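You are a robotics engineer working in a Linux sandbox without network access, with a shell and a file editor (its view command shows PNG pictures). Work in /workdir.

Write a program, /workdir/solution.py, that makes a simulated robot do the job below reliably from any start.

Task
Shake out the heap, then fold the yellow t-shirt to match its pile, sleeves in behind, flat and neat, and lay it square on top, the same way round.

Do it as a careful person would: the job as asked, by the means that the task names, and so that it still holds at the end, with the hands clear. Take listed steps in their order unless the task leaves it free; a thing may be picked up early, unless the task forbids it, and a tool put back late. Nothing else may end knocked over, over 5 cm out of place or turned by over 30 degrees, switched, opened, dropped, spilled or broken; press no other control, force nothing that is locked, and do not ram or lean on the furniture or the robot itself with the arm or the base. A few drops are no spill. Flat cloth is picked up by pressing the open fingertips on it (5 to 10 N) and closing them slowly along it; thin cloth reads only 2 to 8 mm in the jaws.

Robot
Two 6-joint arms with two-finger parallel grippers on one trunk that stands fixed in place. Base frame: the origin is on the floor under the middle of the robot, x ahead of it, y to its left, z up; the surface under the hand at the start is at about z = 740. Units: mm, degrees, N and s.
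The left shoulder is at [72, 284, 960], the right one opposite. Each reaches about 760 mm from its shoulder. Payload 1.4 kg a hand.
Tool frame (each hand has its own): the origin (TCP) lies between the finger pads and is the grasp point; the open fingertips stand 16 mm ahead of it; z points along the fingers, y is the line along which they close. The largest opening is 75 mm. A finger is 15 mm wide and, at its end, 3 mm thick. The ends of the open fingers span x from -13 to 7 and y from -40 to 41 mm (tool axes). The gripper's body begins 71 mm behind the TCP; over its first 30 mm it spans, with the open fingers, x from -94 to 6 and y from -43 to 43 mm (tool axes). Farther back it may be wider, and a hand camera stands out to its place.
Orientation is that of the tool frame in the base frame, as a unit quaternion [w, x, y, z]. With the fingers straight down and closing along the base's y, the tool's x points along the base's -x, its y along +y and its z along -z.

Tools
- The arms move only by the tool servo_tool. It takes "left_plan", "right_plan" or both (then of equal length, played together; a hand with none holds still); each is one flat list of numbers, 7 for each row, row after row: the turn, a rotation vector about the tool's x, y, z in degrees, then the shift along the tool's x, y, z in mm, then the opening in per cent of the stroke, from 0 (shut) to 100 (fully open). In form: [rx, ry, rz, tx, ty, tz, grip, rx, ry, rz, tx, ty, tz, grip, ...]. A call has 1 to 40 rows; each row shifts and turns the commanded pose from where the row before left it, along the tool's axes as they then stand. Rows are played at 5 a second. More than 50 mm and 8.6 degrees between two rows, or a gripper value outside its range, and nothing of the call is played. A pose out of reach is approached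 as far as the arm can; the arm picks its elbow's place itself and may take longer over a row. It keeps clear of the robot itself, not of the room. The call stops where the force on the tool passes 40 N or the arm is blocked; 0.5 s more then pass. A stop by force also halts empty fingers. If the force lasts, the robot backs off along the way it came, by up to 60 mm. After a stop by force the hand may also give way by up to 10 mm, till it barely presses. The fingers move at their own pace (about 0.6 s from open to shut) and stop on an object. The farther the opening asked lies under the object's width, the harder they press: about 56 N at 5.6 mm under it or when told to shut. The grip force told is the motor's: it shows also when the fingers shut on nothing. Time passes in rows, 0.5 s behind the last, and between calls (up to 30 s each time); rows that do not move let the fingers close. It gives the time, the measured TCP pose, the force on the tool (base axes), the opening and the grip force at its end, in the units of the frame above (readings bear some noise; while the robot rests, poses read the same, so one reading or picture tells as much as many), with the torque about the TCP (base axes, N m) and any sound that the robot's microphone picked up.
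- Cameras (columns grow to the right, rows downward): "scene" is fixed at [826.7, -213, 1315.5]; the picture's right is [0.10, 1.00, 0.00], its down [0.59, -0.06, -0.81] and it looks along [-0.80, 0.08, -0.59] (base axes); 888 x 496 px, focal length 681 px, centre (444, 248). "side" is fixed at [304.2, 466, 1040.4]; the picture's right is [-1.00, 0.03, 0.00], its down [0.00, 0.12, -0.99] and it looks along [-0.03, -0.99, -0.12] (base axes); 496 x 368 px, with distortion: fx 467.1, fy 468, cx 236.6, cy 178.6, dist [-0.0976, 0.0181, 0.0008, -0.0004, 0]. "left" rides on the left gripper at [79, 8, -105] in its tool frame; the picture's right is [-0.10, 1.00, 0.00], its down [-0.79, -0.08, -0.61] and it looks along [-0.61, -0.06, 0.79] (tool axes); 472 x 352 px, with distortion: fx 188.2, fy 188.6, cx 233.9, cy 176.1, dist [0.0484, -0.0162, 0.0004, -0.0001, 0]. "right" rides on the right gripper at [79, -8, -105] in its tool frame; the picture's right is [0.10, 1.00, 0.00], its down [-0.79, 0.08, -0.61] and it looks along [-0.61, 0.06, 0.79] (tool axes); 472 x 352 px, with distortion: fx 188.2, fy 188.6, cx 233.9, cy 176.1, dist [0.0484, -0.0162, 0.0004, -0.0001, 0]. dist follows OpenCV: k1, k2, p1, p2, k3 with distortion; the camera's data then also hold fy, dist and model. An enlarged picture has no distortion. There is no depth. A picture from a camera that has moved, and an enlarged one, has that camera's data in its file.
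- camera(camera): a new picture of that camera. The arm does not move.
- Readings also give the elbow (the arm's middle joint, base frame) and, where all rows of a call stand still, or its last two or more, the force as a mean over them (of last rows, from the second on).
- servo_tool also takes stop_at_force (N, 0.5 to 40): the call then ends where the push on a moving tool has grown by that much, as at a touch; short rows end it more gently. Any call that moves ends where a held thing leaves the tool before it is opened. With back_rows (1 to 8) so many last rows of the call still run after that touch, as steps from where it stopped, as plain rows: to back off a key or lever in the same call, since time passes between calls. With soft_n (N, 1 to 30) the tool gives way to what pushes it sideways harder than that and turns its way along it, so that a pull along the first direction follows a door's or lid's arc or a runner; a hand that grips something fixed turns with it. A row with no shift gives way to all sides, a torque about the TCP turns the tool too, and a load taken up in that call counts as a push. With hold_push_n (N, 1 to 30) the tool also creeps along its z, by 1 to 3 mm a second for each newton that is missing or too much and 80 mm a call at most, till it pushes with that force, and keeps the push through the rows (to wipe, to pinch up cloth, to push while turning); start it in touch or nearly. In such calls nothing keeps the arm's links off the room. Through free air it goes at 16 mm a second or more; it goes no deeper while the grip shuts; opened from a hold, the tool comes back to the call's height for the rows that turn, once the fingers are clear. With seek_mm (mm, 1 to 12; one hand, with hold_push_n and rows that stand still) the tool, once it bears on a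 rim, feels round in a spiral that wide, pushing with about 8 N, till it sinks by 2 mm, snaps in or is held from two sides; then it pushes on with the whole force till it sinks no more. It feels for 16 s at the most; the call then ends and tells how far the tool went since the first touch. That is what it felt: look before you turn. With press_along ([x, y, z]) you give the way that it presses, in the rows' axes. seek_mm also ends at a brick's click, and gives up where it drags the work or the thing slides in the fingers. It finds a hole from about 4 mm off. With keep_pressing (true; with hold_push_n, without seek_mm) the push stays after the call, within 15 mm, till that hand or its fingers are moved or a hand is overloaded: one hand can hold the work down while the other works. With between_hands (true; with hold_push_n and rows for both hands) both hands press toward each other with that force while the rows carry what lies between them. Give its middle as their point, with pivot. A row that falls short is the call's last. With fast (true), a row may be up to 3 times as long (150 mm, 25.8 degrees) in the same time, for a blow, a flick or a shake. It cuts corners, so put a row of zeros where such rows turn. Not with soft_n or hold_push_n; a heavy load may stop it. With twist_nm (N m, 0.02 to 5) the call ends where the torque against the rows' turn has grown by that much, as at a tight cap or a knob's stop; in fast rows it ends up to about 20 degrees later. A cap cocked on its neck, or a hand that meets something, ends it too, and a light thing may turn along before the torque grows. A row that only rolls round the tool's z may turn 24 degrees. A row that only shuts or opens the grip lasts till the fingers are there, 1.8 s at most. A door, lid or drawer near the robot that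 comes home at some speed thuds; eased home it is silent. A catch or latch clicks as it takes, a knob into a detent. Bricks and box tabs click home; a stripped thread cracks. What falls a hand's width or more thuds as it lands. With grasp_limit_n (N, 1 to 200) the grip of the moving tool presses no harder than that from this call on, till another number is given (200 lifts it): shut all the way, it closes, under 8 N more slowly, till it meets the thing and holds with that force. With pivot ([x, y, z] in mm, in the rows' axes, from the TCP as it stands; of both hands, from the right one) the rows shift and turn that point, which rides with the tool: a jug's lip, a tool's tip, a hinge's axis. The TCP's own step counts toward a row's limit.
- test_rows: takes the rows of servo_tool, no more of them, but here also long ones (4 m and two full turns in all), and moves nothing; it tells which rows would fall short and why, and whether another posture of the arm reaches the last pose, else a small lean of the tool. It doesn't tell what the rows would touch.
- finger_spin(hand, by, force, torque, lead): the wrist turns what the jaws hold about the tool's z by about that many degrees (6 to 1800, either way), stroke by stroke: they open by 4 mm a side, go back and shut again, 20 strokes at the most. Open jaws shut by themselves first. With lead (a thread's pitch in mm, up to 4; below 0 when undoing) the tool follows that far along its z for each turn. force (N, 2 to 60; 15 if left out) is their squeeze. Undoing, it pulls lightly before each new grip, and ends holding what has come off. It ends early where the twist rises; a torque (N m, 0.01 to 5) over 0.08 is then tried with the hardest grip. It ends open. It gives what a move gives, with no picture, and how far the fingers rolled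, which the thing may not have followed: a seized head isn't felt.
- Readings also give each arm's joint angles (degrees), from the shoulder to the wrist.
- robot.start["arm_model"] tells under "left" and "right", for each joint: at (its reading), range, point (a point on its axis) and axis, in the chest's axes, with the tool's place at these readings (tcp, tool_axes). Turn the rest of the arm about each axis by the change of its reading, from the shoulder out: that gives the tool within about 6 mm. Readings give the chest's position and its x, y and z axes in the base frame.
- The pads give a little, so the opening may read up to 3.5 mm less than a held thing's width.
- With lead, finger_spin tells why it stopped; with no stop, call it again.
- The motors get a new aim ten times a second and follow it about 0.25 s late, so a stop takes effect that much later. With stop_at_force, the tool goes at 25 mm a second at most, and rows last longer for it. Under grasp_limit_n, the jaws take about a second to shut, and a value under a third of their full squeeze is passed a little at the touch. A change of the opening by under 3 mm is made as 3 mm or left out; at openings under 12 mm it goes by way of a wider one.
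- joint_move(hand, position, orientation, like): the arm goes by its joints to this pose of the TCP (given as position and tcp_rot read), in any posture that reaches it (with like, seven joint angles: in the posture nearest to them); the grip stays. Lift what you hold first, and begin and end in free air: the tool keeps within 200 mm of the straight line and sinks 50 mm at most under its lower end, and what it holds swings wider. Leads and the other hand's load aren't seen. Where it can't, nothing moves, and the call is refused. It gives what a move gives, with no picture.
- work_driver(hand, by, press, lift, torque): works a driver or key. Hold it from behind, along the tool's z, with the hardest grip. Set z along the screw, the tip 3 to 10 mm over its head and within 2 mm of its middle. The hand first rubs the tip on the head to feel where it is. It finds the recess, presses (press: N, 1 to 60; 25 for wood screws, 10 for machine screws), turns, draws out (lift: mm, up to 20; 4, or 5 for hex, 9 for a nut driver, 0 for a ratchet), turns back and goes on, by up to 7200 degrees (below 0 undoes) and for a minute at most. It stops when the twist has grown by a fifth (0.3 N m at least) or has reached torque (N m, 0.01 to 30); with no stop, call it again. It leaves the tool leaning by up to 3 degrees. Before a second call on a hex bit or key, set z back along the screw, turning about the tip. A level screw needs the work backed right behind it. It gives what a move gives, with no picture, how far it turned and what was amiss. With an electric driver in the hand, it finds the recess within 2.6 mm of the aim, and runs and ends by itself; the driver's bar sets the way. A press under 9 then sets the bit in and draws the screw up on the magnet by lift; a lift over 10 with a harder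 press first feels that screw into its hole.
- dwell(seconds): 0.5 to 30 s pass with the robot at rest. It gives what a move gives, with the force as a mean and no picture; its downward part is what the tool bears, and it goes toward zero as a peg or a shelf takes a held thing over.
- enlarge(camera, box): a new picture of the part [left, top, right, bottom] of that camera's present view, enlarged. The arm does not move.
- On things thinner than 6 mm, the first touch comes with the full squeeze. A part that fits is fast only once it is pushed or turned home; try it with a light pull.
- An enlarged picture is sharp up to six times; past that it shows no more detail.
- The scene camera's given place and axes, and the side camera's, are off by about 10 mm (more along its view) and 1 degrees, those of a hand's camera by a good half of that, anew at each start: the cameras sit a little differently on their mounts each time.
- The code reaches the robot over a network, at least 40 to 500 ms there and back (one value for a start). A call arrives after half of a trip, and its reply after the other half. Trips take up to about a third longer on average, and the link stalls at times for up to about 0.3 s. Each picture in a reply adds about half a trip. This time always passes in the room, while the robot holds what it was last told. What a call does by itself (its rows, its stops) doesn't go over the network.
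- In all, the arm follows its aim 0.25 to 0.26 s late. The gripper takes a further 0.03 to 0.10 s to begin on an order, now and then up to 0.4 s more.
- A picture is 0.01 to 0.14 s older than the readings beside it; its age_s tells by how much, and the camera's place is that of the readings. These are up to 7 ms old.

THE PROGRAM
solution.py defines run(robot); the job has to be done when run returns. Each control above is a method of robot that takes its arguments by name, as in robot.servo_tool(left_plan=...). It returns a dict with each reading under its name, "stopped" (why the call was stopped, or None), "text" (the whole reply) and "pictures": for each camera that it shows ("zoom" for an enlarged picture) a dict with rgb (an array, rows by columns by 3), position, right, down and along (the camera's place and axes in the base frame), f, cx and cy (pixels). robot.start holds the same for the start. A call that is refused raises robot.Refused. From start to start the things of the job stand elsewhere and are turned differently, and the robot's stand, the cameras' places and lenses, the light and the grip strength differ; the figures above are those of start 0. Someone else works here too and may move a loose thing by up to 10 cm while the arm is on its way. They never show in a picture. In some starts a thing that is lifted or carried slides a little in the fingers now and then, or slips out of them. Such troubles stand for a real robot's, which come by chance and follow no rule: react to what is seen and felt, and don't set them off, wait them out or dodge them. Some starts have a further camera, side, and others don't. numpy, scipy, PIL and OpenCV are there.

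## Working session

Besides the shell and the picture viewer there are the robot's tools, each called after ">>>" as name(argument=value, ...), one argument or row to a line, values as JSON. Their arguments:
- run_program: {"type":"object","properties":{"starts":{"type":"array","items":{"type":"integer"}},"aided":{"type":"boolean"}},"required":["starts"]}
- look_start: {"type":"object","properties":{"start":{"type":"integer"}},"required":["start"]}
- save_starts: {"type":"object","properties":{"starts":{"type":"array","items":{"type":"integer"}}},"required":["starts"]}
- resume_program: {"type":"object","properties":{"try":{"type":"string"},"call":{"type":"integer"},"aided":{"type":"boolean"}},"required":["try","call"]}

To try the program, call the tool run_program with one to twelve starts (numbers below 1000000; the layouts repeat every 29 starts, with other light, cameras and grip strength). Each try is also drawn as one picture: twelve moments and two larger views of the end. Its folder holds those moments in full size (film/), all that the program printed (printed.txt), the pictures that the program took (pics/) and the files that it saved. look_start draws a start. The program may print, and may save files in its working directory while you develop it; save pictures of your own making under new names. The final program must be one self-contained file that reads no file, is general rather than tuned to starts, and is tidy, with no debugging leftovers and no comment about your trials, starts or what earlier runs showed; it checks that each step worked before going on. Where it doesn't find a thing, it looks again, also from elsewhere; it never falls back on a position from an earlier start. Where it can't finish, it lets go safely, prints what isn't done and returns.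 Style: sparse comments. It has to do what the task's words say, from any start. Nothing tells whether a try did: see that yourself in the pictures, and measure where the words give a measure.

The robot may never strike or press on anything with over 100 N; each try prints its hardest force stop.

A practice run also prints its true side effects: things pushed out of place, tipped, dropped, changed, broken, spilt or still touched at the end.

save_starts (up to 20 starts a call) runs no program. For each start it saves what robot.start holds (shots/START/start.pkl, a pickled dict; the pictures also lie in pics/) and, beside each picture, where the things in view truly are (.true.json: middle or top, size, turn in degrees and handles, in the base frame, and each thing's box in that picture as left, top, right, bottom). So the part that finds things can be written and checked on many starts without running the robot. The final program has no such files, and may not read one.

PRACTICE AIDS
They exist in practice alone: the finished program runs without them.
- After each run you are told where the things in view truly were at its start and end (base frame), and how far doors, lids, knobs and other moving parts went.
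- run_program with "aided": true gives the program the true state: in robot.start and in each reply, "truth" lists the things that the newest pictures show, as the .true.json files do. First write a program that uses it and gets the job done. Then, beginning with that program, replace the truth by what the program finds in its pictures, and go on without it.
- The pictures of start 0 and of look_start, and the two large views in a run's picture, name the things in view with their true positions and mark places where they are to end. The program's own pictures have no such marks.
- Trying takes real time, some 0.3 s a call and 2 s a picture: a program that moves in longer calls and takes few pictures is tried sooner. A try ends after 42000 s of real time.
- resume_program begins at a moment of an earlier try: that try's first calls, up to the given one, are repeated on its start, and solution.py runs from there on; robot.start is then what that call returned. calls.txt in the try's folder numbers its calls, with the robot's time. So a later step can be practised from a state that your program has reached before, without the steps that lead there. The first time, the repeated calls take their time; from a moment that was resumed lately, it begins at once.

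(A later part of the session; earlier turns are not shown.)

View /workdir/v/a.jpg

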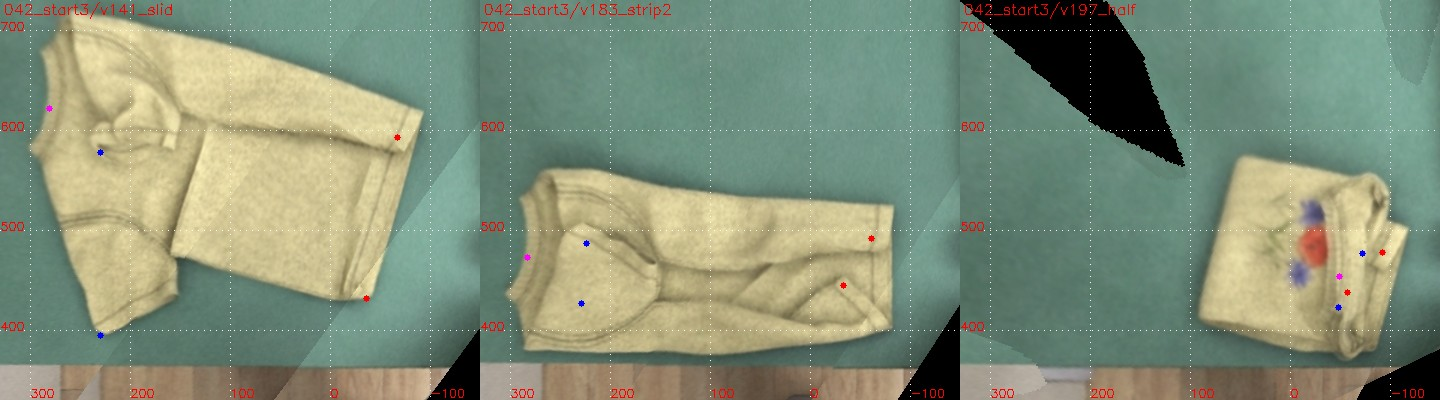

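```bash
cd /workdir/dev; ls; wc -l p_*.py dv.py mk.py fake.py; cat p_geo.py
```

```text
M10.pkl
M13.pkl
M19.pkl
M21.pkl
M27.pkl
M28.pkl
MM10.pkl
MM13.pkl
MM19.pkl
MM21.pkl
MM27.pkl
MM28.pkl
X10.pkl
X19.pkl
X21.pkl
ba.py
ba2.py
dv.py
e1.py
e10.py
e11.py
e12.py
e14.py
e15.py
e16.py
e17.py
e2.py
e21.py
e22.py
e23.py
e24.py
e25.py
e26.py
e28.py
e29.py
e3.py
e31.py
e32.py
e33.py
e34.py
e35.py
e37.py
e38.py
e39.py
e4.py
e40.py
e41.py
e42.py
e5.py
fake.py
fakeviews.json
kin.py
ld.py
lib0.py
mcache.pkl
mk.py
mo.py
newcal.pkl
old
p_geo.py
p_job.py
p_rig.py
p_see.py
pics.py
piles.pkl
probe.pkl
sh.py
st.py
t.py
t_bench.py
t_cal.py
t_cal2.py
t_col.py
t_fit.py
t_gap.py
t_guard.py
t_lay.py
t_meas.py
t_newcal.py
t_pile.py
t_seg.py
t_tri.py
t_tri2.py
t_tri3.py
t_tri4.py
t_view.py
two.py
vis.py
  281 p_geo.py
  411 p_job.py
  171 p_rig.py
  238 p_see.py
  214 dv.py
   24 mk.py
   53 fake.py
 1392 total
import copy
import re
from collections import namedtuple

import cv2
import numpy as np
from scipy import ndimage
from scipy.optimize import least_squares, minimize
from scipy.spatial.transform import Rotation

TABLE = 740.0
X, Y, UP = np.eye(3)
BASE = {"left": np.array([60.0, 300.0, 960.0]), "right": np.array([60.0, -300.0, 960.0])}
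UPPER, FORE, ELBOW_KINK = 264.0, 252.2, 13.76
LINKS = np.array([[0, 0, UPPER], [-60.0, 0, 245.0], [0, 0, 74.0]])
# A hand's position is the point between its fingertips; all offsets are in tool axes.
TCP_TO_TIP = np.array([-3.0, 0.0, 16.0])
WRIST_TO_TIP = np.array([41.0, 0.0, 182.4])
FINGERTIPS = np.array([[7.3, -40.0, 0.0], [7.3, 40.0, 0.0]])


class Failed(Exception):
    pass


class Stopped(Failed):
    pass


class OutOfReach(Failed):
    pass


# ---------------------------------------------------------------- geometry

def unit(v):
    v = np.asarray(v, float)
    return v / (np.linalg.norm(v) + 1e-12)


def rot(axis, deg):
    if np.ndim(deg):
        return turned(np.outer(deg, unit(axis)))
    return cv2.Rodrigues(unit(axis) * np.radians(deg))[0]


def rotvec(R):
    return np.degrees(Rotation.from_matrix(R).as_rotvec())


def turned(deg):
    return Rotation.from_rotvec(np.radians(deg)).as_matrix()


def heading(v):
    return np.degrees(np.arctan2(v[1], v[0]))


def toward(deg):
    return np.array([np.cos(np.radians(deg)), np.sin(np.radians(deg))])


def wrap(deg, period=360.0):
    return (deg + period / 2) % period - period / 2


def left_of(v):
    return np.array([-v[1], v[0]])


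def at(xy, height=0.0):
    return np.array([xy[0], xy[1], TABLE + height])


def radial(hand, p):
    return heading(np.asarray(p[:2]) - BASE[hand][:2])


def axes_of(hand, p, stance):
    """Tool axes for a stance: (lean outward from straight down, lean sideways, roll)."""
    lean, side, roll = stance
    return rot(UP, radial(hand, p)) @ rot(Y, 180 - lean) @ rot(X, -side) @ rot(UP, roll)


def stance_of(hand, p, R):
    M = rot(UP, -radial(hand, p)) @ R
    lean = np.degrees(np.arctan2(M[0, 2], -M[2, 2]))
    return np.array([lean, np.degrees(np.arcsin(np.clip(M[1, 2], -1, 1))), np.degrees(np.arctan2(M[1, 0], M[1, 1]))])


def forward(hand, q):
    R = rot(UP, q[0])
    p = BASE[hand] + R @ [20.0, 0, 0]
    for angle, link in zip(q[1:4], LINKS):
        R = R @ rot(Y, angle)
        p = p + R @ link
    R = R @ rot(X, -q[4]) @ rot(UP, q[5])
    return p + R @ WRIST_TO_TIP, R


def inverse(hand, p, R):
    """Joint angles for a pose (or many), and by how many mm the arm could still stretch."""
    wx, wy, wz = (p - R @ WRIST_TO_TIP - BASE[hand]).T
    base = np.arctan2(wy, wx)
    x, y, up = np.moveaxis(R, (-2, -1), (0, 1))
    out, across = x * np.cos(base) + y * np.sin(base), y * np.cos(base) - x * np.sin(base)
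    pitch = np.arctan2(out[2], up[2]) % (2 * np.pi)
    r = np.hypot(wx, wy) - 20 - 74 * np.sin(pitch)
    h = wz - 74 * np.cos(pitch)
    d = np.hypot(r, h)
    bend = np.arccos(np.clip((d * d - UPPER ** 2 - FORE ** 2) / (2 * UPPER * FORE), -1, 1))
    shoulder = np.arctan2(r, h) - np.arctan2(FORE * np.sin(bend), UPPER + FORE * np.cos(bend))
    elbow = bend + np.radians(ELBOW_KINK)
    unrolled = out * np.cos(pitch) - up * np.sin(pitch)
    wrist = pitch - shoulder - elbow, np.arcsin(np.clip(across[2], -1, 1)), np.arctan2(-unrolled[1], unrolled[0])
    return np.degrees([base, shoulder, elbow, *wrist]), UPPER + FORE - d


def slack(hand, p, R):
    """Margin to the nearest limit of reach or of a joint; negative when out of reach."""
    q, spare = inverse(hand, p, R)
    return np.min([0.7 * spare, 118 - q[1], q[1] + 55, 155 - q[2], 88 - abs(q[3]), 88 - abs(q[4]), 116 - abs(q[5])], axis=0)


# ---------------------------------------------------------------- cameras

def orthonormal(M):
    u, _, vt = np.linalg.svd(M)
    return u @ vt


def nominal_mount(hand):
    s = 1.0 if hand == "left" else -1.0
    axes = np.array([[-0.0995 * s, 0.995, 0.0], [-0.787, -0.079 * s, -0.612], [-0.609, -0.061 * s, 0.791]])
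    return np.array([82.0, 7.5 * s, -121.0]), orthonormal(axes.T)


class View:
    def __init__(self, picture, hand):
        self.hand = hand
        self.rgb = np.ascontiguousarray(picture["rgb"])
        self.K = np.array([[picture["f"], 0, picture["cx"]], [0, picture.get("fy", picture["f"]), picture["cy"]], [0, 0, 1.0]])
        self.dist = np.zeros(5) if picture.get("dist") is None else np.asarray(picture["dist"], float)
        self.p = np.asarray(picture["position"], float)
        self.R = orthonormal(np.column_stack([picture["right"], picture["down"], picture["along"]]))
        place, axes = nominal_mount(hand)
        tool = self.R @ axes.T
        self.q = inverse(hand, self.p - tool @ place, tool)[0]

    def project(self, points):
        c = (np.asarray(points, float) - self.p) @ self.R
        z = np.maximum(c[..., 2], 1e-6)
        x, y = c[..., 0] / z, c[..., 1] / z
        r2 = x * x + y * y
        k1, k2, p1, p2 = self.dist[:4]
        s = 1 + k1 * r2 + k2 * r2 * r2
        u = self.K[0, 0] * (x * s + 2 * p1 * x * y + p2 * (r2 + 2 * x * x)) + self.K[0, 2]
        v = self.K[1, 1] * (y * s + p1 * (r2 + 2 * y * y) + 2 * p2 * x * y) + self.K[1, 2]
        return np.where((r2 < 2.6)[..., None], np.stack([u, v], -1), -1000.0)

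    def bearings(self, pixels):
        xy = cv2.undistortPoints(np.asarray(pixels, float).reshape(-1, 1, 2), self.K, self.dist).reshape(-1, 2)
        b = np.column_stack([xy, np.ones(len(xy))])
        return b / np.linalg.norm(b, axis=1, keepdims=True)

    def on_plane(self, pixels, height=0.0):
        rays = self.bearings(pixels) @ self.R.T
        return self.p[:2] + rays[:, :2] * ((TABLE + height - self.p[2]) / np.minimum(rays[:, 2:], -1e-3))


class Calibration:
    """Joint offsets, sag under gravity and the camera's seat, found from the hand's own pictures."""

    SPREAD = np.r_[1.5, 0.03, 0.8, 1.8, 1.5, 3.5, [7.0] * 3, [0.4] * 3, 0.02, [0.15] * 3]
    MEAN = np.r_[np.zeros(14), 0.6, -0.55]

    def __init__(self, hand):
        self.hand = hand
        self.x = self.MEAN.copy()
        self.clear = None

    def error(self, q):
        s, e, w, yaw = np.radians(q[1:5])
        hand = np.sin(s + e + w) * np.cos(yaw)
        fore = np.sin(s + e - 0.24) + 0.4 * hand
        load = np.array([np.sin(s) + 0.7 * fore, fore, hand, -np.cos(s + e + w) * np.sin(yaw)])
        return self.x[:6] + np.r_[0.0, self.x[12:] * load, 0.0]

    def true_pose(self, p, R):
        q = inverse(self.hand, p, R)[0]
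        return forward(self.hand, q + self.error(q))

    def read_pose(self, p, R):
        q = inverse(self.hand, p, R)[0]
        return forward(self.hand, q - self.error(q))

    def mount(self):
        place, axes = nominal_mount(self.hand)
        return place + self.x[6:9], turned(self.x[9:12]) @ axes

    def correct(self, view):
        p, R = forward(self.hand, view.q + self.error(view.q))
        place, axes = self.mount()
        view.p, view.R, view.clear = p + R @ place, R @ axes, self.clear
        return view


def calibrate(cals, views):
    """Fits both arms at once so that their pictures agree; the right arm's base defines the frame."""
    tips = {}
    for hand, cal in cals.items():
        own = [v for v in views if v.hand == hand]
        gripper = gripper_mask(own)
        cal.clear = ndimage.binary_erosion(~gripper, iterations=4)
        tips[hand] = own[0].bearings(fingertips(gripper))
    i, j, a, b = matches(views, cals)

    def residuals(x):
        rest = [x[len(x) // 2] * 50]
        for (hand, cal), part in zip(cals.items(), np.split(x, 2)):
            cal.x = part
            place, axes = cal.mount()
            rest += [*np.cross(FINGERTIPS - place, tips[hand] @ axes.T).ravel() * 3, *(part - cal.MEAN) / cal.SPREAD * 3]
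        for v in views:
            cals[v.hand].correct(v)
        P, R = np.array([v.p for v in views]), np.array([v.R for v in views])
        ra, rb = np.einsum("nij,nj->ni", R[i], a), np.einsum("nij,nj->ni", R[j], b)
        na, nb = np.cross(P[i] - P[j], ra), np.cross(P[i] - P[j], rb)
        return 190 * np.sum(na * rb, 1) / np.sqrt(np.sum(na * na + nb * nb, 1) + 1), rest

    x = np.tile(Calibration.MEAN, 2)
    for scale in (4.0, 1.5, 0.7):
        def robust(x):
            off, rest = residuals(x)
            return np.r_[np.sign(off) * scale * np.sqrt(np.log1p((off / scale) ** 2)), rest]
        x = least_squares(robust, x, x_scale=np.tile(Calibration.SPREAD, 2), max_nfev=8).x
    return np.percentile(np.abs(residuals(x)[0]), 40)


def gripper_mask(views):
    """The hand's own parts: dark and unchanged through all the views."""
    stack = np.array([cv2.GaussianBlur(v.rgb, (3, 3), 0) for v in views]).astype(np.float32)
    stack /= np.percentile(stack, 90)
    dark = np.percentile(stack.max(3), 75, axis=0)
    level = cv2.threshold((np.clip(dark, 0, 1) * 255).astype(np.uint8), 0, 1, cv2.THRESH_OTSU)[1]
    labels, _ = ndimage.label(level == 0)
    h, w = labels.shape
    return ndimage.binary_fill_holes(labels == np.bincount(labels[-h // 5:, w // 3:-w // 3].ravel())[1:].argmax() + 1)


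def fingertips(gripper):
    top = np.where(gripper.any(0), gripper.argmax(0), len(gripper))
    middle = int(np.mean(np.nonzero(top < top.min() + 60)))
    tips = []
    for side in (np.arange(middle), np.arange(middle, len(top))):
        row = top[side].min()
        tips.append([side[top[side] <= row + 2].mean(), row - 0.5])
    return np.array(tips)


def matches(views, cals):
    sift = cv2.SIFT_create(1200, contrastThreshold=0.008)
    found = []
    for v in views:
        points, d = sift.detectAndCompute(cv2.cvtColor(v.rgb, cv2.COLOR_RGB2GRAY), cals[v.hand].clear.astype(np.uint8))
        found.append((v.bearings(np.array([k.pt for k in points]) - 0.25), np.sqrt(d / d.sum(1, keepdims=True))))
    pairs = []
    for i, (bi, di) in enumerate(found):
        for j, (bj, dj) in enumerate(found[:i]):
            m = np.array([(a.queryIdx, a.trainIdx) for a, b in cv2.BFMatcher().knnMatch(di, dj, k=2) if a.distance < 0.78 * b.distance])
            if len(m) < 12:
                continue
            a, b = bi[m[:, 0]], bj[m[:, 1]]
            _, good = cv2.findEssentialMat(a[:, :2] / a[:, 2:], b[:, :2] / b[:, 2:], np.eye(3), cv2.RANSAC, 0.999, 1 / 190)
            if good is not None and good.sum() >= 10:
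                keep = np.nonzero(good.ravel())[0]
                keep = keep[::1 + len(keep) // 50]
                pairs += [(i, j, a[k], b[k]) for k in keep]
    if len(pairs) < 100:
        raise Failed("too few landmarks to calibrate the hand camera")
    return [np.array(column) for column in zip(*pairs)]
```

```bash
cd /workdir/dev; cat p_rig.py
```

```text
# ---------------------------------------------------------------- moving

BULK = np.array([[82.0, 0, -121], [9, -30, -87], [9, 30, -87], [-80, -30, -90], [-80, 30, -90]])
LEANS = np.array([1.5 * k * sign for k in range(70) for sign in (1, -1)])
CLEARANCE, BEAM = 125.0, 175.0


def reachable(hand, p, R, front=None):
    """Whether the arm takes these poses with its camera and body clear of the table and of the beam that bears the arms."""
    parts = np.asarray(p)[..., None, :] + BULK @ np.swapaxes(R, -1, -2)
    clear = parts[..., 2] > min(TABLE, np.min(p[..., 2])) + 18
    if front is not None:
        clear |= parts[..., :2] @ front[:2] < front[2] - 35
    clear &= (parts[..., 0] > BEAM) | (parts[..., 2] > 930)
    return (slack(hand, p, R) >= 3) & clear.all(-1)


def within_reach(hand, p, stance, front=None):
    """The nearest pose that the arm reaches: first by leaning the tool, then by falling short."""
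    p = np.array(p, float)
    side, roll = np.clip(stance[1:], [-75, -108], [75, 108])
    leans = np.clip(stance[0] + LEANS, -50, 100)
    for _ in range(80):
        good = reachable(hand, p, axes_of(hand, p, (leans, side, roll)), front)
        if good.any():
            return p, np.array([leans[good.argmax()], side, roll])
        out = p - BASE[hand]
        p = p - 4 * unit(out) * np.sign(np.linalg.norm(out) - 400)
    raise Failed("a pose lies out of reach")


def skeleton(hand, p, R):
    q = inverse(hand, p, R)[0]
    M = rot(UP, q[0])
    joints = [BASE[hand] - 70 * UP, BASE[hand] + 20 * M[:, 0]]
    for angle, link in zip(q[1:4], LINKS):
        M = M @ rot(Y, angle)
        joints.append(joints[-1] + M @ link)
    joints = np.array(joints + [p + R @ part for part in ([-41, 0, -106], [3, 0, -46], [-41, 0, -106], [58, 0, -121])])
    return np.linspace(joints[:-1], joints[1:], 8).reshape(-1, 3)


def gap(poses):
    left, right = (skeleton(h, *poses[h]) for h in BASE)
    return np.linalg.norm(left[:, None] - right, axis=2).min()


def polar(hand, head, radius, z):
    return np.r_[BASE[hand][:2] + radius * toward(head), z]


class Rig:
    def __init__(self, robot):
        self.robot, self.last = robot, robot.start
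        self.cal = {h: Calibration(h) for h in BASE}
        self.front = None
        self.command = {h: self.reading(h) for h in BASE}
        self.grip = {h: min(100.0, robot.start[h + "_opening"] / 0.75) for h in BASE}

    def reading(self, hand):
        w, x, y, z = self.last[hand + "_tcp_rot"]
        R = Rotation.from_quat([x, y, z, w]).as_matrix()
        return self.last[hand + "_position"] + R @ TCP_TO_TIP, R

    def position(self, hand):
        return self.cal[hand].true_pose(*self.reading(hand))[0]

    def target(self, hand):
        p, R = self.cal[hand].true_pose(*self.command[hand])
        return p, stance_of(hand, p, R)

    def force(self, hand):
        return np.array(self.last[hand + "_ft_force"], float)

    def opening(self, hand):
        return self.last[hand + "_opening"]

    def plan(self, paths, speed, turn):
        """Poses row by row. A path's points are (position, stance, grip); None keeps the one before."""
        now = {h: np.r_[(*self.target(h), self.grip[h])] for h in paths}
        rows = {h: [] for h in paths}
        for points in zip(*paths.values()):
            ends = {}
            for h, (p, stance, grip, *_) in zip(paths, points):
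                p, stance = within_reach(h, now[h][:3] if p is None else p, now[h][3:6] if stance is None else stance, self.front)
                ends[h] = np.r_[p, stance, now[h][6] if grip is None else grip]
            count = max([1, *points[0][3:]] + [np.linalg.norm((ends[h] - now[h])[:3]) / speed for h in paths]
                        + [(np.linalg.norm((ends[h] - now[h])[3:6])) / turn for h in paths])
            for h in paths:
                for k in np.linspace(0, 1, int(np.ceil(count - 0.05)) + 1)[1:]:
                    state = now[h] + k * (ends[h] - now[h])
                    p, stance = within_reach(h, state[:3], state[3:6], self.front)
                    rows[h].append((*self.cal[h].read_pose(p, axes_of(h, p, stance)), state[6]))
            now = ends
        return rows

    def rows(self, paths, speed, turn):
        """The servo rows of each hand, and the commanded pose after each row."""
        rows, poses = {h: [] for h in paths}, {h: [self.command[h]] for h in paths}
        for step in zip(*self.plan(paths, speed, turn).values()):
            now = {**self.command, **{h: pose[:2] for h, pose in zip(paths, step)}}
            if gap(now) < min(CLEARANCE, gap(self.command) - 5):
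                raise Stopped("the arms would come too close")
            turns = {h: rotvec(poses[h][-1][1].T @ now[h][1]) for h in paths}
            shifts = {h: now[h][0] - poses[h][-1][0] for h in paths}
            parts = 1 + int(max(max(np.linalg.norm(turns[h]) / 25, np.linalg.norm(shifts[h]) / 140) for h in paths))
            for h, (_, _, grip) in zip(paths, step):
                for _ in range(parts):
                    p, R = poses[h][-1]
                    spin, shift = turns[h] / parts, shifts[h] / parts
                    rows[h].append([*spin, *(R.T @ shift + TCP_TO_TIP - turned(spin) @ TCP_TO_TIP), grip])
                    poses[h].append((p + shift, R @ turned(spin)))
        return rows, poses

    def possible(self, **paths):
        try:
            rows, _ = self.rows(paths, 110.0, 24.0)
            reply = self.robot.test_rows(**{h + "_plan": np.ravel(r[:40]).tolist() for h, r in rows.items()})
        except (Failed, self.robot.Refused):
            return False
        return "fall short" not in reply["text"]

    def go(self, speed=60.0, turn=12.0, **paths):
        """Moves one or both hands; raises Stopped if the motion is cut short."""
        rows, poses = self.rows(paths, speed, turn)
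        for first in range(0, len(next(iter(rows.values()))), 40):
            part = {h: np.array(r[first:first + 40]) for h, r in rows.items()}
            every = np.vstack(list(part.values()))
            fast = np.linalg.norm(every[:, :3], axis=1).max() > 8.5 or np.linalg.norm(every[:, 3:6], axis=1).max() > 49
            self.last = self.robot.servo_tool(fast=bool(fast), **{h + "_plan": r.ravel().tolist() for h, r in part.items()})
            short = re.search(r"out of reach, approached as far as the arm can: row (\d+)", self.last["text"])
            for h, r in part.items():
                done = min(int(short.group(1)), len(r)) if short else len(r)
                self.command[h], self.grip[h] = poses[h][first + done], r[done - 1, 6]
                if self.last["stopped"]:
                    self.command[h] = self.reading(h)
                    self.grip[h] = 0.0 if self.opening(h) < 12 else min(100.0, self.opening(h) / 0.75)
            if short or self.last["stopped"]:
                raise Stopped(self.last["stopped"] or "a pose was out of reach")

    def view(self, hand):
        return self.cal[hand].correct(View(self.robot.camera(camera=hand)["pictures"][hand], hand))

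    def look(self, hand, p, stance):
        self.go(**{hand: [(p, stance, 100), (None, None, None)]})
        return self.view(hand)

    def park(self, hand):
        self.go(**{hand: [(PARKED[hand], (10, 0, 0), 100)]})

    def calibrate(self):
        self.park("left")
        views = [self.look("right", polar("right", *pose[:3]), pose[3:]) for pose in SURVEY["right"]]
        self.park("right")
        views += [self.look("left", polar("left", *pose[:3]), pose[3:]) for pose in SURVEY["left"]]
        self.park("left")
        self.fit = calibrate(self.cal, views)
        return views


PARKED = {"left": np.array([330.0, 200.0, 985.0]), "right": np.array([280.0, -400.0, 995.0])}
# heading, radius, height; lean, side lean, roll
SURVEY = {
    "right": [(-30, 230, 985, 0, 0, 0), (-25, 330, 995, 5, 15, -50), (-22, 465, 955, 10, 20, -95), (-8, 545, 935, 25, 0, -60),
              (5, 570, 965, 35, -15, 0), (22, 485, 985, 22, -15, 50), (25, 365, 995, 10, -25, 95), (10, 265, 1025, 10, 0, 45),
              (0, 310, 1125, 32, 0, 0), (15, 175, 965, 15, 20, -20), (-15, 205, 925, 10, -20, 25), (0, 325, 925, -15, 0, 0)],
    "left": [(-45, 385, 985, 15, 0, 0), (-42, 525, 965, 25, -20, 60), (-48, 590, 965, 35, -10, 100), (-55, 610, 950, 40, 10, 10),
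             (-62, 550, 975, 28, 20, -50), (-62, 445, 1035, 25, 10, -95), (-55, 410, 1115, 38, -15, -20), (-52, 485, 895, 15, 0, 25)],
}
```

```bash
cd /workdir/dev; cat p_see.py
```

```text
# ---------------------------------------------------------------- seeing

CELL = 2.0
ORIGIN = np.array([-40.0, -880.0])
GRID = ORIGIN + CELL * np.stack(np.meshgrid(np.arange(540), np.arange(560), indexing="ij"), -1)


def chroma(rgb):
    logs = np.log(cv2.GaussianBlur(rgb.astype(np.float32), (0, 0), 0.8) + 4)
    return logs[..., :2] - logs[..., 1:]


def table_colour(views):
    tints = np.vstack([chroma(v.rgb)[v.clear][::7] for v in views])
    tints = tints[tints[:, 0] < -0.12]
    colour = np.median(tints, axis=0)
    for _ in range(3):
        colour = tints[np.linalg.norm(tints - colour, axis=1) < 0.06].mean(0)
    return colour


def classes(view, colour):
    """Per pixel, from 0 to 1: yellow cloth, bare table, red print, blue print."""
    a, b = np.moveaxis(chroma(view.rgb) - colour, -1, 0)
    soft = lambda x: np.clip(0.5 + x / 0.08, 0, 1)
    yellow = soft(np.minimum.reduce([a - 0.19, b - 0.05, 0.32 + 0.6 * b - a]))
    table = soft(np.minimum(0.15 - a, b + 0.12))
    return np.dstack([yellow, table, soft(a - 0.62 - 0.7 * np.maximum(b, 0)), soft(np.minimum(-0.27 - b, 0.45 - a))]).astype(np.float32)


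def disc(mm):
    size = 2 * int(mm / CELL) + 1
    return cv2.getStructuringElement(cv2.MORPH_ELLIPSE, (size, size))


def grown(mask, mm):
    return (cv2.dilate if mm > 0 else cv2.erode)(mask.astype(np.uint8), disc(abs(mm))) > 0


def pieces(mask, least=1500.0):
    labels, count = ndimage.label(mask)
    areas = np.bincount(labels.ravel())[1:] * CELL ** 2
    return [labels == k + 1 for k in np.argsort(-areas) if areas[k] >= least]


def sample(field, points):
    cells = np.moveaxis((np.asarray(points, float) - ORIGIN) / CELL, -1, 0)
    return ndimage.map_coordinates(field.astype(np.float32), cells.reshape(2, -1), order=1, mode="nearest").reshape(cells.shape[1:])


def outline(mask):
    contours, _ = cv2.findContours(mask.astype(np.uint8), cv2.RETR_EXTERNAL, cv2.CHAIN_APPROX_NONE)
    return ORIGIN + CELL * max(contours, key=len)[:, 0, ::-1]


def inside(polygon):
    cells = ((np.asarray(polygon) - ORIGIN) / CELL)[:, ::-1]
    return cv2.fillPoly(np.zeros(GRID.shape[:2], np.uint8), [np.round(cells * 8).astype(np.int32)], 1, shift=3) > 0


class TopView:
    """The views drawn onto a level plane. Cloth is what no good view sees as bare table."""

    def __init__(self, views, colour, height=3.0):
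        plane = np.dstack([GRID, np.full(GRID.shape[:2], TABLE + height)]).astype(np.float32)
        layers, steep = [], []
        for v in views:
            u, w = np.moveaxis(v.project(plane).astype(np.float32), -1, 0)
            layers.append(cv2.remap(np.dstack([classes(v, colour), v.rgb]), u, w, cv2.INTER_LINEAR))
            ray = plane - v.p
            span = np.linalg.norm(ray, axis=-1)
            steep.append(cv2.remap(v.clear.astype(np.uint8), u, w, cv2.INTER_NEAREST) * (ray[..., 2] / span) ** 2 * 400 / span)
        layers, steep = np.array(layers), np.array(steep, np.float32)
        weight = (steep / (steep.max(0) + 1e-6)) ** 8
        blend = np.einsum("vij,vijc->ijc", weight, layers) / (weight.sum(0)[..., None] + 1e-6)
        self.quality = steep.max(0)
        self.rgb = blend[..., 4:]
        good = steep > 0.3 * self.quality
        self.table = np.max(layers[..., 1] * good, axis=0) > 0.5
        self.surely_table = np.sum((layers[..., 1] > 0.5) * good, axis=0) > 0.8 * good.sum(0)
        self.yellow, self.red, self.blue = (blend[..., k] > 0.5 for k in (0, 2, 3))
        body = grown(grown((self.yellow | self.blue | self.red) & ~self.table, -3), 3)
        self.cloth = ndimage.binary_fill_holes(grown(grown(body, 6), -6)) & ~self.table


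def misplacement(view, colour, mask, xy, height=3.0):
    """How far the mapped cloth near xy lies from where a close view shows it, and how well the two then agree."""
    reach, search = 28, 11
    i, j = np.round((xy - ORIGIN) / CELL).astype(int)
    patch = ORIGIN + CELL * (np.stack(np.mgrid[-reach:reach + 1, -reach:reach + 1], -1) + [i, j])
    u, w = np.moveaxis(view.project(np.dstack([patch, np.full(patch.shape[:2], TABLE + height)])).astype(np.float32), -1, 0)
    kinds = classes(view, colour)
    lit = view.rgb.max(2) > 0.25 * np.percentile(view.rgb, 90)
    seen = cv2.remap((kinds[..., 0] - kinds[..., 1]) * lit, u, w, cv2.INTER_LINEAR)
    size = reach + search
    mapped = np.pad(mask, size)[i:i + 2 * size + 1, j:j + 2 * size + 1].astype(np.float32) * 2 - 1
    score = cv2.matchTemplate(mapped, seen, cv2.TM_CCORR) / (np.abs(seen).sum() + 50)
    shifts = -CELL * np.stack(np.mgrid[-search:search + 1, -search:search + 1], -1)
    best = np.unravel_index(np.argmax(score - (shifts ** 2).sum(-1) * 1e-4), score.shape)
    return shifts[best], score[best]


def extreme(points, direction, depth=23.0):
    """The middle of the cloth that lies farthest along a direction."""
    reach = points @ unit(direction)
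    tip = points[reach.argmax()]
    return points[(reach > reach.max() - depth) & (np.linalg.norm(points - tip, axis=1) < 100)].mean(0)


def distances(mask):
    """Signed distance to the mask's edge, positive outside."""
    inner, outer = (cv2.distanceTransform(m.astype(np.uint8), cv2.DIST_L2, 5) for m in (mask, ~mask))
    return CELL * np.where(mask, 0.5 - inner, outer - 0.5)


# Half the outline of a flat t-shirt: across from its middle, and down from beside the neck.
HALF = np.array([(0, 15), (30, 12), (48, 0), (125, 38), (230, 100), (174, 168), (141, 152), (140, 390), (0, 390)], float)
EDGES = ("neck", "neck", "shoulder", "sleeve", "sleeve", "sleeve", "side", "hem")
HEM, PRINT = HALF[7], np.array([0.0, 80.0])
TRACE = [(name, sign, p * [sign, 1]) for sign in (1, -1) for name, a, b in zip(EDGES, HALF, HALF[1:])
         for p in np.linspace(a, b, int(np.linalg.norm(b - a) / 12) + 1, endpoint=False)]
PART, SIDE, POINTS = (np.array(column) for column in zip(*TRACE))


class Shape:
    """A flat t-shirt's place on the table."""

    def __init__(self, neck, down):
        self.neck, self.down, self.across = np.asarray(neck, float), unit(down), left_of(unit(down))

    def place(self, points):
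        return self.neck + np.asarray(points, float) @ [self.across, self.down]

    def local(self, points):
        return (points - self.neck) @ np.transpose([self.across, self.down])

    def area(self):
        return inside(self.place(np.vstack([HALF, HALF[::-1] * [-1, 1]])))


def fit_shirt(mask, flower):
    """The flat t-shirt whose outline follows the mask best, with the misfit at each point of that outline."""
    field, middle = distances(mask), np.array([0.0, 190.0])
    weight = np.where(PART == "sleeve", 0.5, 1.0)
    centres = GRID[mask].mean(0) + np.mgrid[-72:73:12, -72:73:12].reshape(2, -1).T

    def cost(centres, angle, limit):
        shape = Shape((0, 0), toward(angle))
        off = np.abs(sample(field, centres[:, None] + shape.place(POINTS - middle)))
        total = np.minimum(off, limit) @ weight / weight.sum()
        if flower is not None:
            total += 0.15 * np.linalg.norm(centres + shape.place(PRINT - middle) - flower, axis=1)
        return total

    coarse = np.array([cost(centres, angle, 30) for angle in range(0, 360, 6)])
    starts = np.argsort(coarse.min(1))[:6]
    best = min((minimize(lambda x: cost(x[None, :2], x[2], 20)[0], x, method="Nelder-Mead",
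                         options=dict(initial_simplex=x + np.vstack([np.zeros(3), np.diag([6, 6, 3])]), xatol=0.3, fatol=0.02))
                for x in (np.r_[centres[coarse[k].argmin()], 6.0 * k] for k in starts)), key=lambda r: r.fun)
    shape = Shape(best.x[:2] - toward(best.x[2]) * middle[1], toward(best.x[2]))
    shape.off, shape.cost = sample(field, shape.place(POINTS)), best.fun
    return shape


def refit(shape, mask, side):
    """The shape followed by the neck, the hem and the side that still lies open."""
    field, points = distances(mask), POINTS[(POINTS[:, 0] * side > -45)]
    moved = lambda x: Shape(shape.neck + x[:2], toward(heading(shape.down) + x[2]))
    best = minimize(lambda x: np.minimum(np.abs(sample(field, moved(x).place(points))), 20).mean(), np.zeros(3), method="Nelder-Mead",
                    options=dict(initial_simplex=np.vstack([np.zeros(3), np.diag([8, 8, 3])]), xatol=0.3, fatol=0.02))
    return moved(best.x)


def front_edge(surface):
    """The table's edge that faces the robot, as a unit normal into the table and its distance."""
    rim = outline(surface)
    best = 0
    for angle in np.arange(-80, 80, 0.5):
        into = toward(angle)
        facing = rim[(sample(surface, rim + 25 * into) > 0.5) & (sample(surface, rim - 25 * into) < 0.5)]
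        counts = np.convolve(np.histogram(facing @ into, np.arange(150, 600, 2))[0], np.ones(4), "same")
        if counts.max() > best:
            best, points = counts.max(), facing[np.abs(facing @ into - 150 - 2 * counts.argmax()) < 6]
    normal = np.linalg.svd(points - points.mean(0), full_matrices=False)[2][1]
    normal *= np.sign(normal @ points[0])
    return np.r_[normal, np.mean(points @ normal)]


class Box:
    """A folded shirt's outline: its middle, the way its collar points, its width and its length."""

    def __init__(self, mask, collar):
        rim = outline(mask)
        angle = cv2.minAreaRect(rim.astype(np.float32))[2]
        self.collar = toward(heading(collar) + wrap(angle - heading(collar), 90))
        self.across = left_of(self.collar)
        low, high = np.percentile(rim @ np.transpose([self.across, self.collar]), [6, 94], axis=0)
        self.middle = (low + high) / 2 @ [self.across, self.collar]
        self.size = high - low
        self.fill = mask.sum() * CELL ** 2 / np.prod(self.size)

    def place(self, across, along):
        return self.middle + across * self.across + along * self.collar

    def moved(self, middle, turn):
        box = copy.copy(self)
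        box.middle, box.collar = middle, toward(heading(self.collar) + turn)
        box.across = left_of(box.collar)
        return box

    def turn_to(self, other):
        return wrap(heading(other.collar) - heading(self.collar))

    def between(self, other, k):
        return self.moved(self.middle + k * (other.middle - self.middle), k * self.turn_to(other))


def nearest(masks, xy):
    if not masks:
        raise Failed("no yellow cloth is to be seen")
    return min(masks, key=lambda m: np.linalg.norm(GRID[m].mean(0) - xy))


def measure(views, colour, near, height, collar=None):
    """The outline of a flat stack of cloth: what covers both the table and the plane of its top."""
    low, top = TopView(views, colour, 0.2 * height), TopView(views, colour, 0.8 * height)
    mask = nearest(pieces(grown(grown(low.cloth & top.cloth, -8), 8), 12000), near)
    red, blue = (GRID[layer & mask] for layer in (top.red, top.blue))
    if collar is None:
        if min(len(red), len(blue)) < 30:
            raise Failed("the print on the pile is not to be seen")
        collar = left_of(np.linalg.svd(blue - blue.mean(0), full_matrices=False)[2][0])
        collar *= np.sign(collar @ (red.mean(0) - blue.mean(0)))
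    box = Box(mask, collar)
    box.mask, box.flower = mask, red.mean(0) if len(red) >= 30 else None
    return box
```

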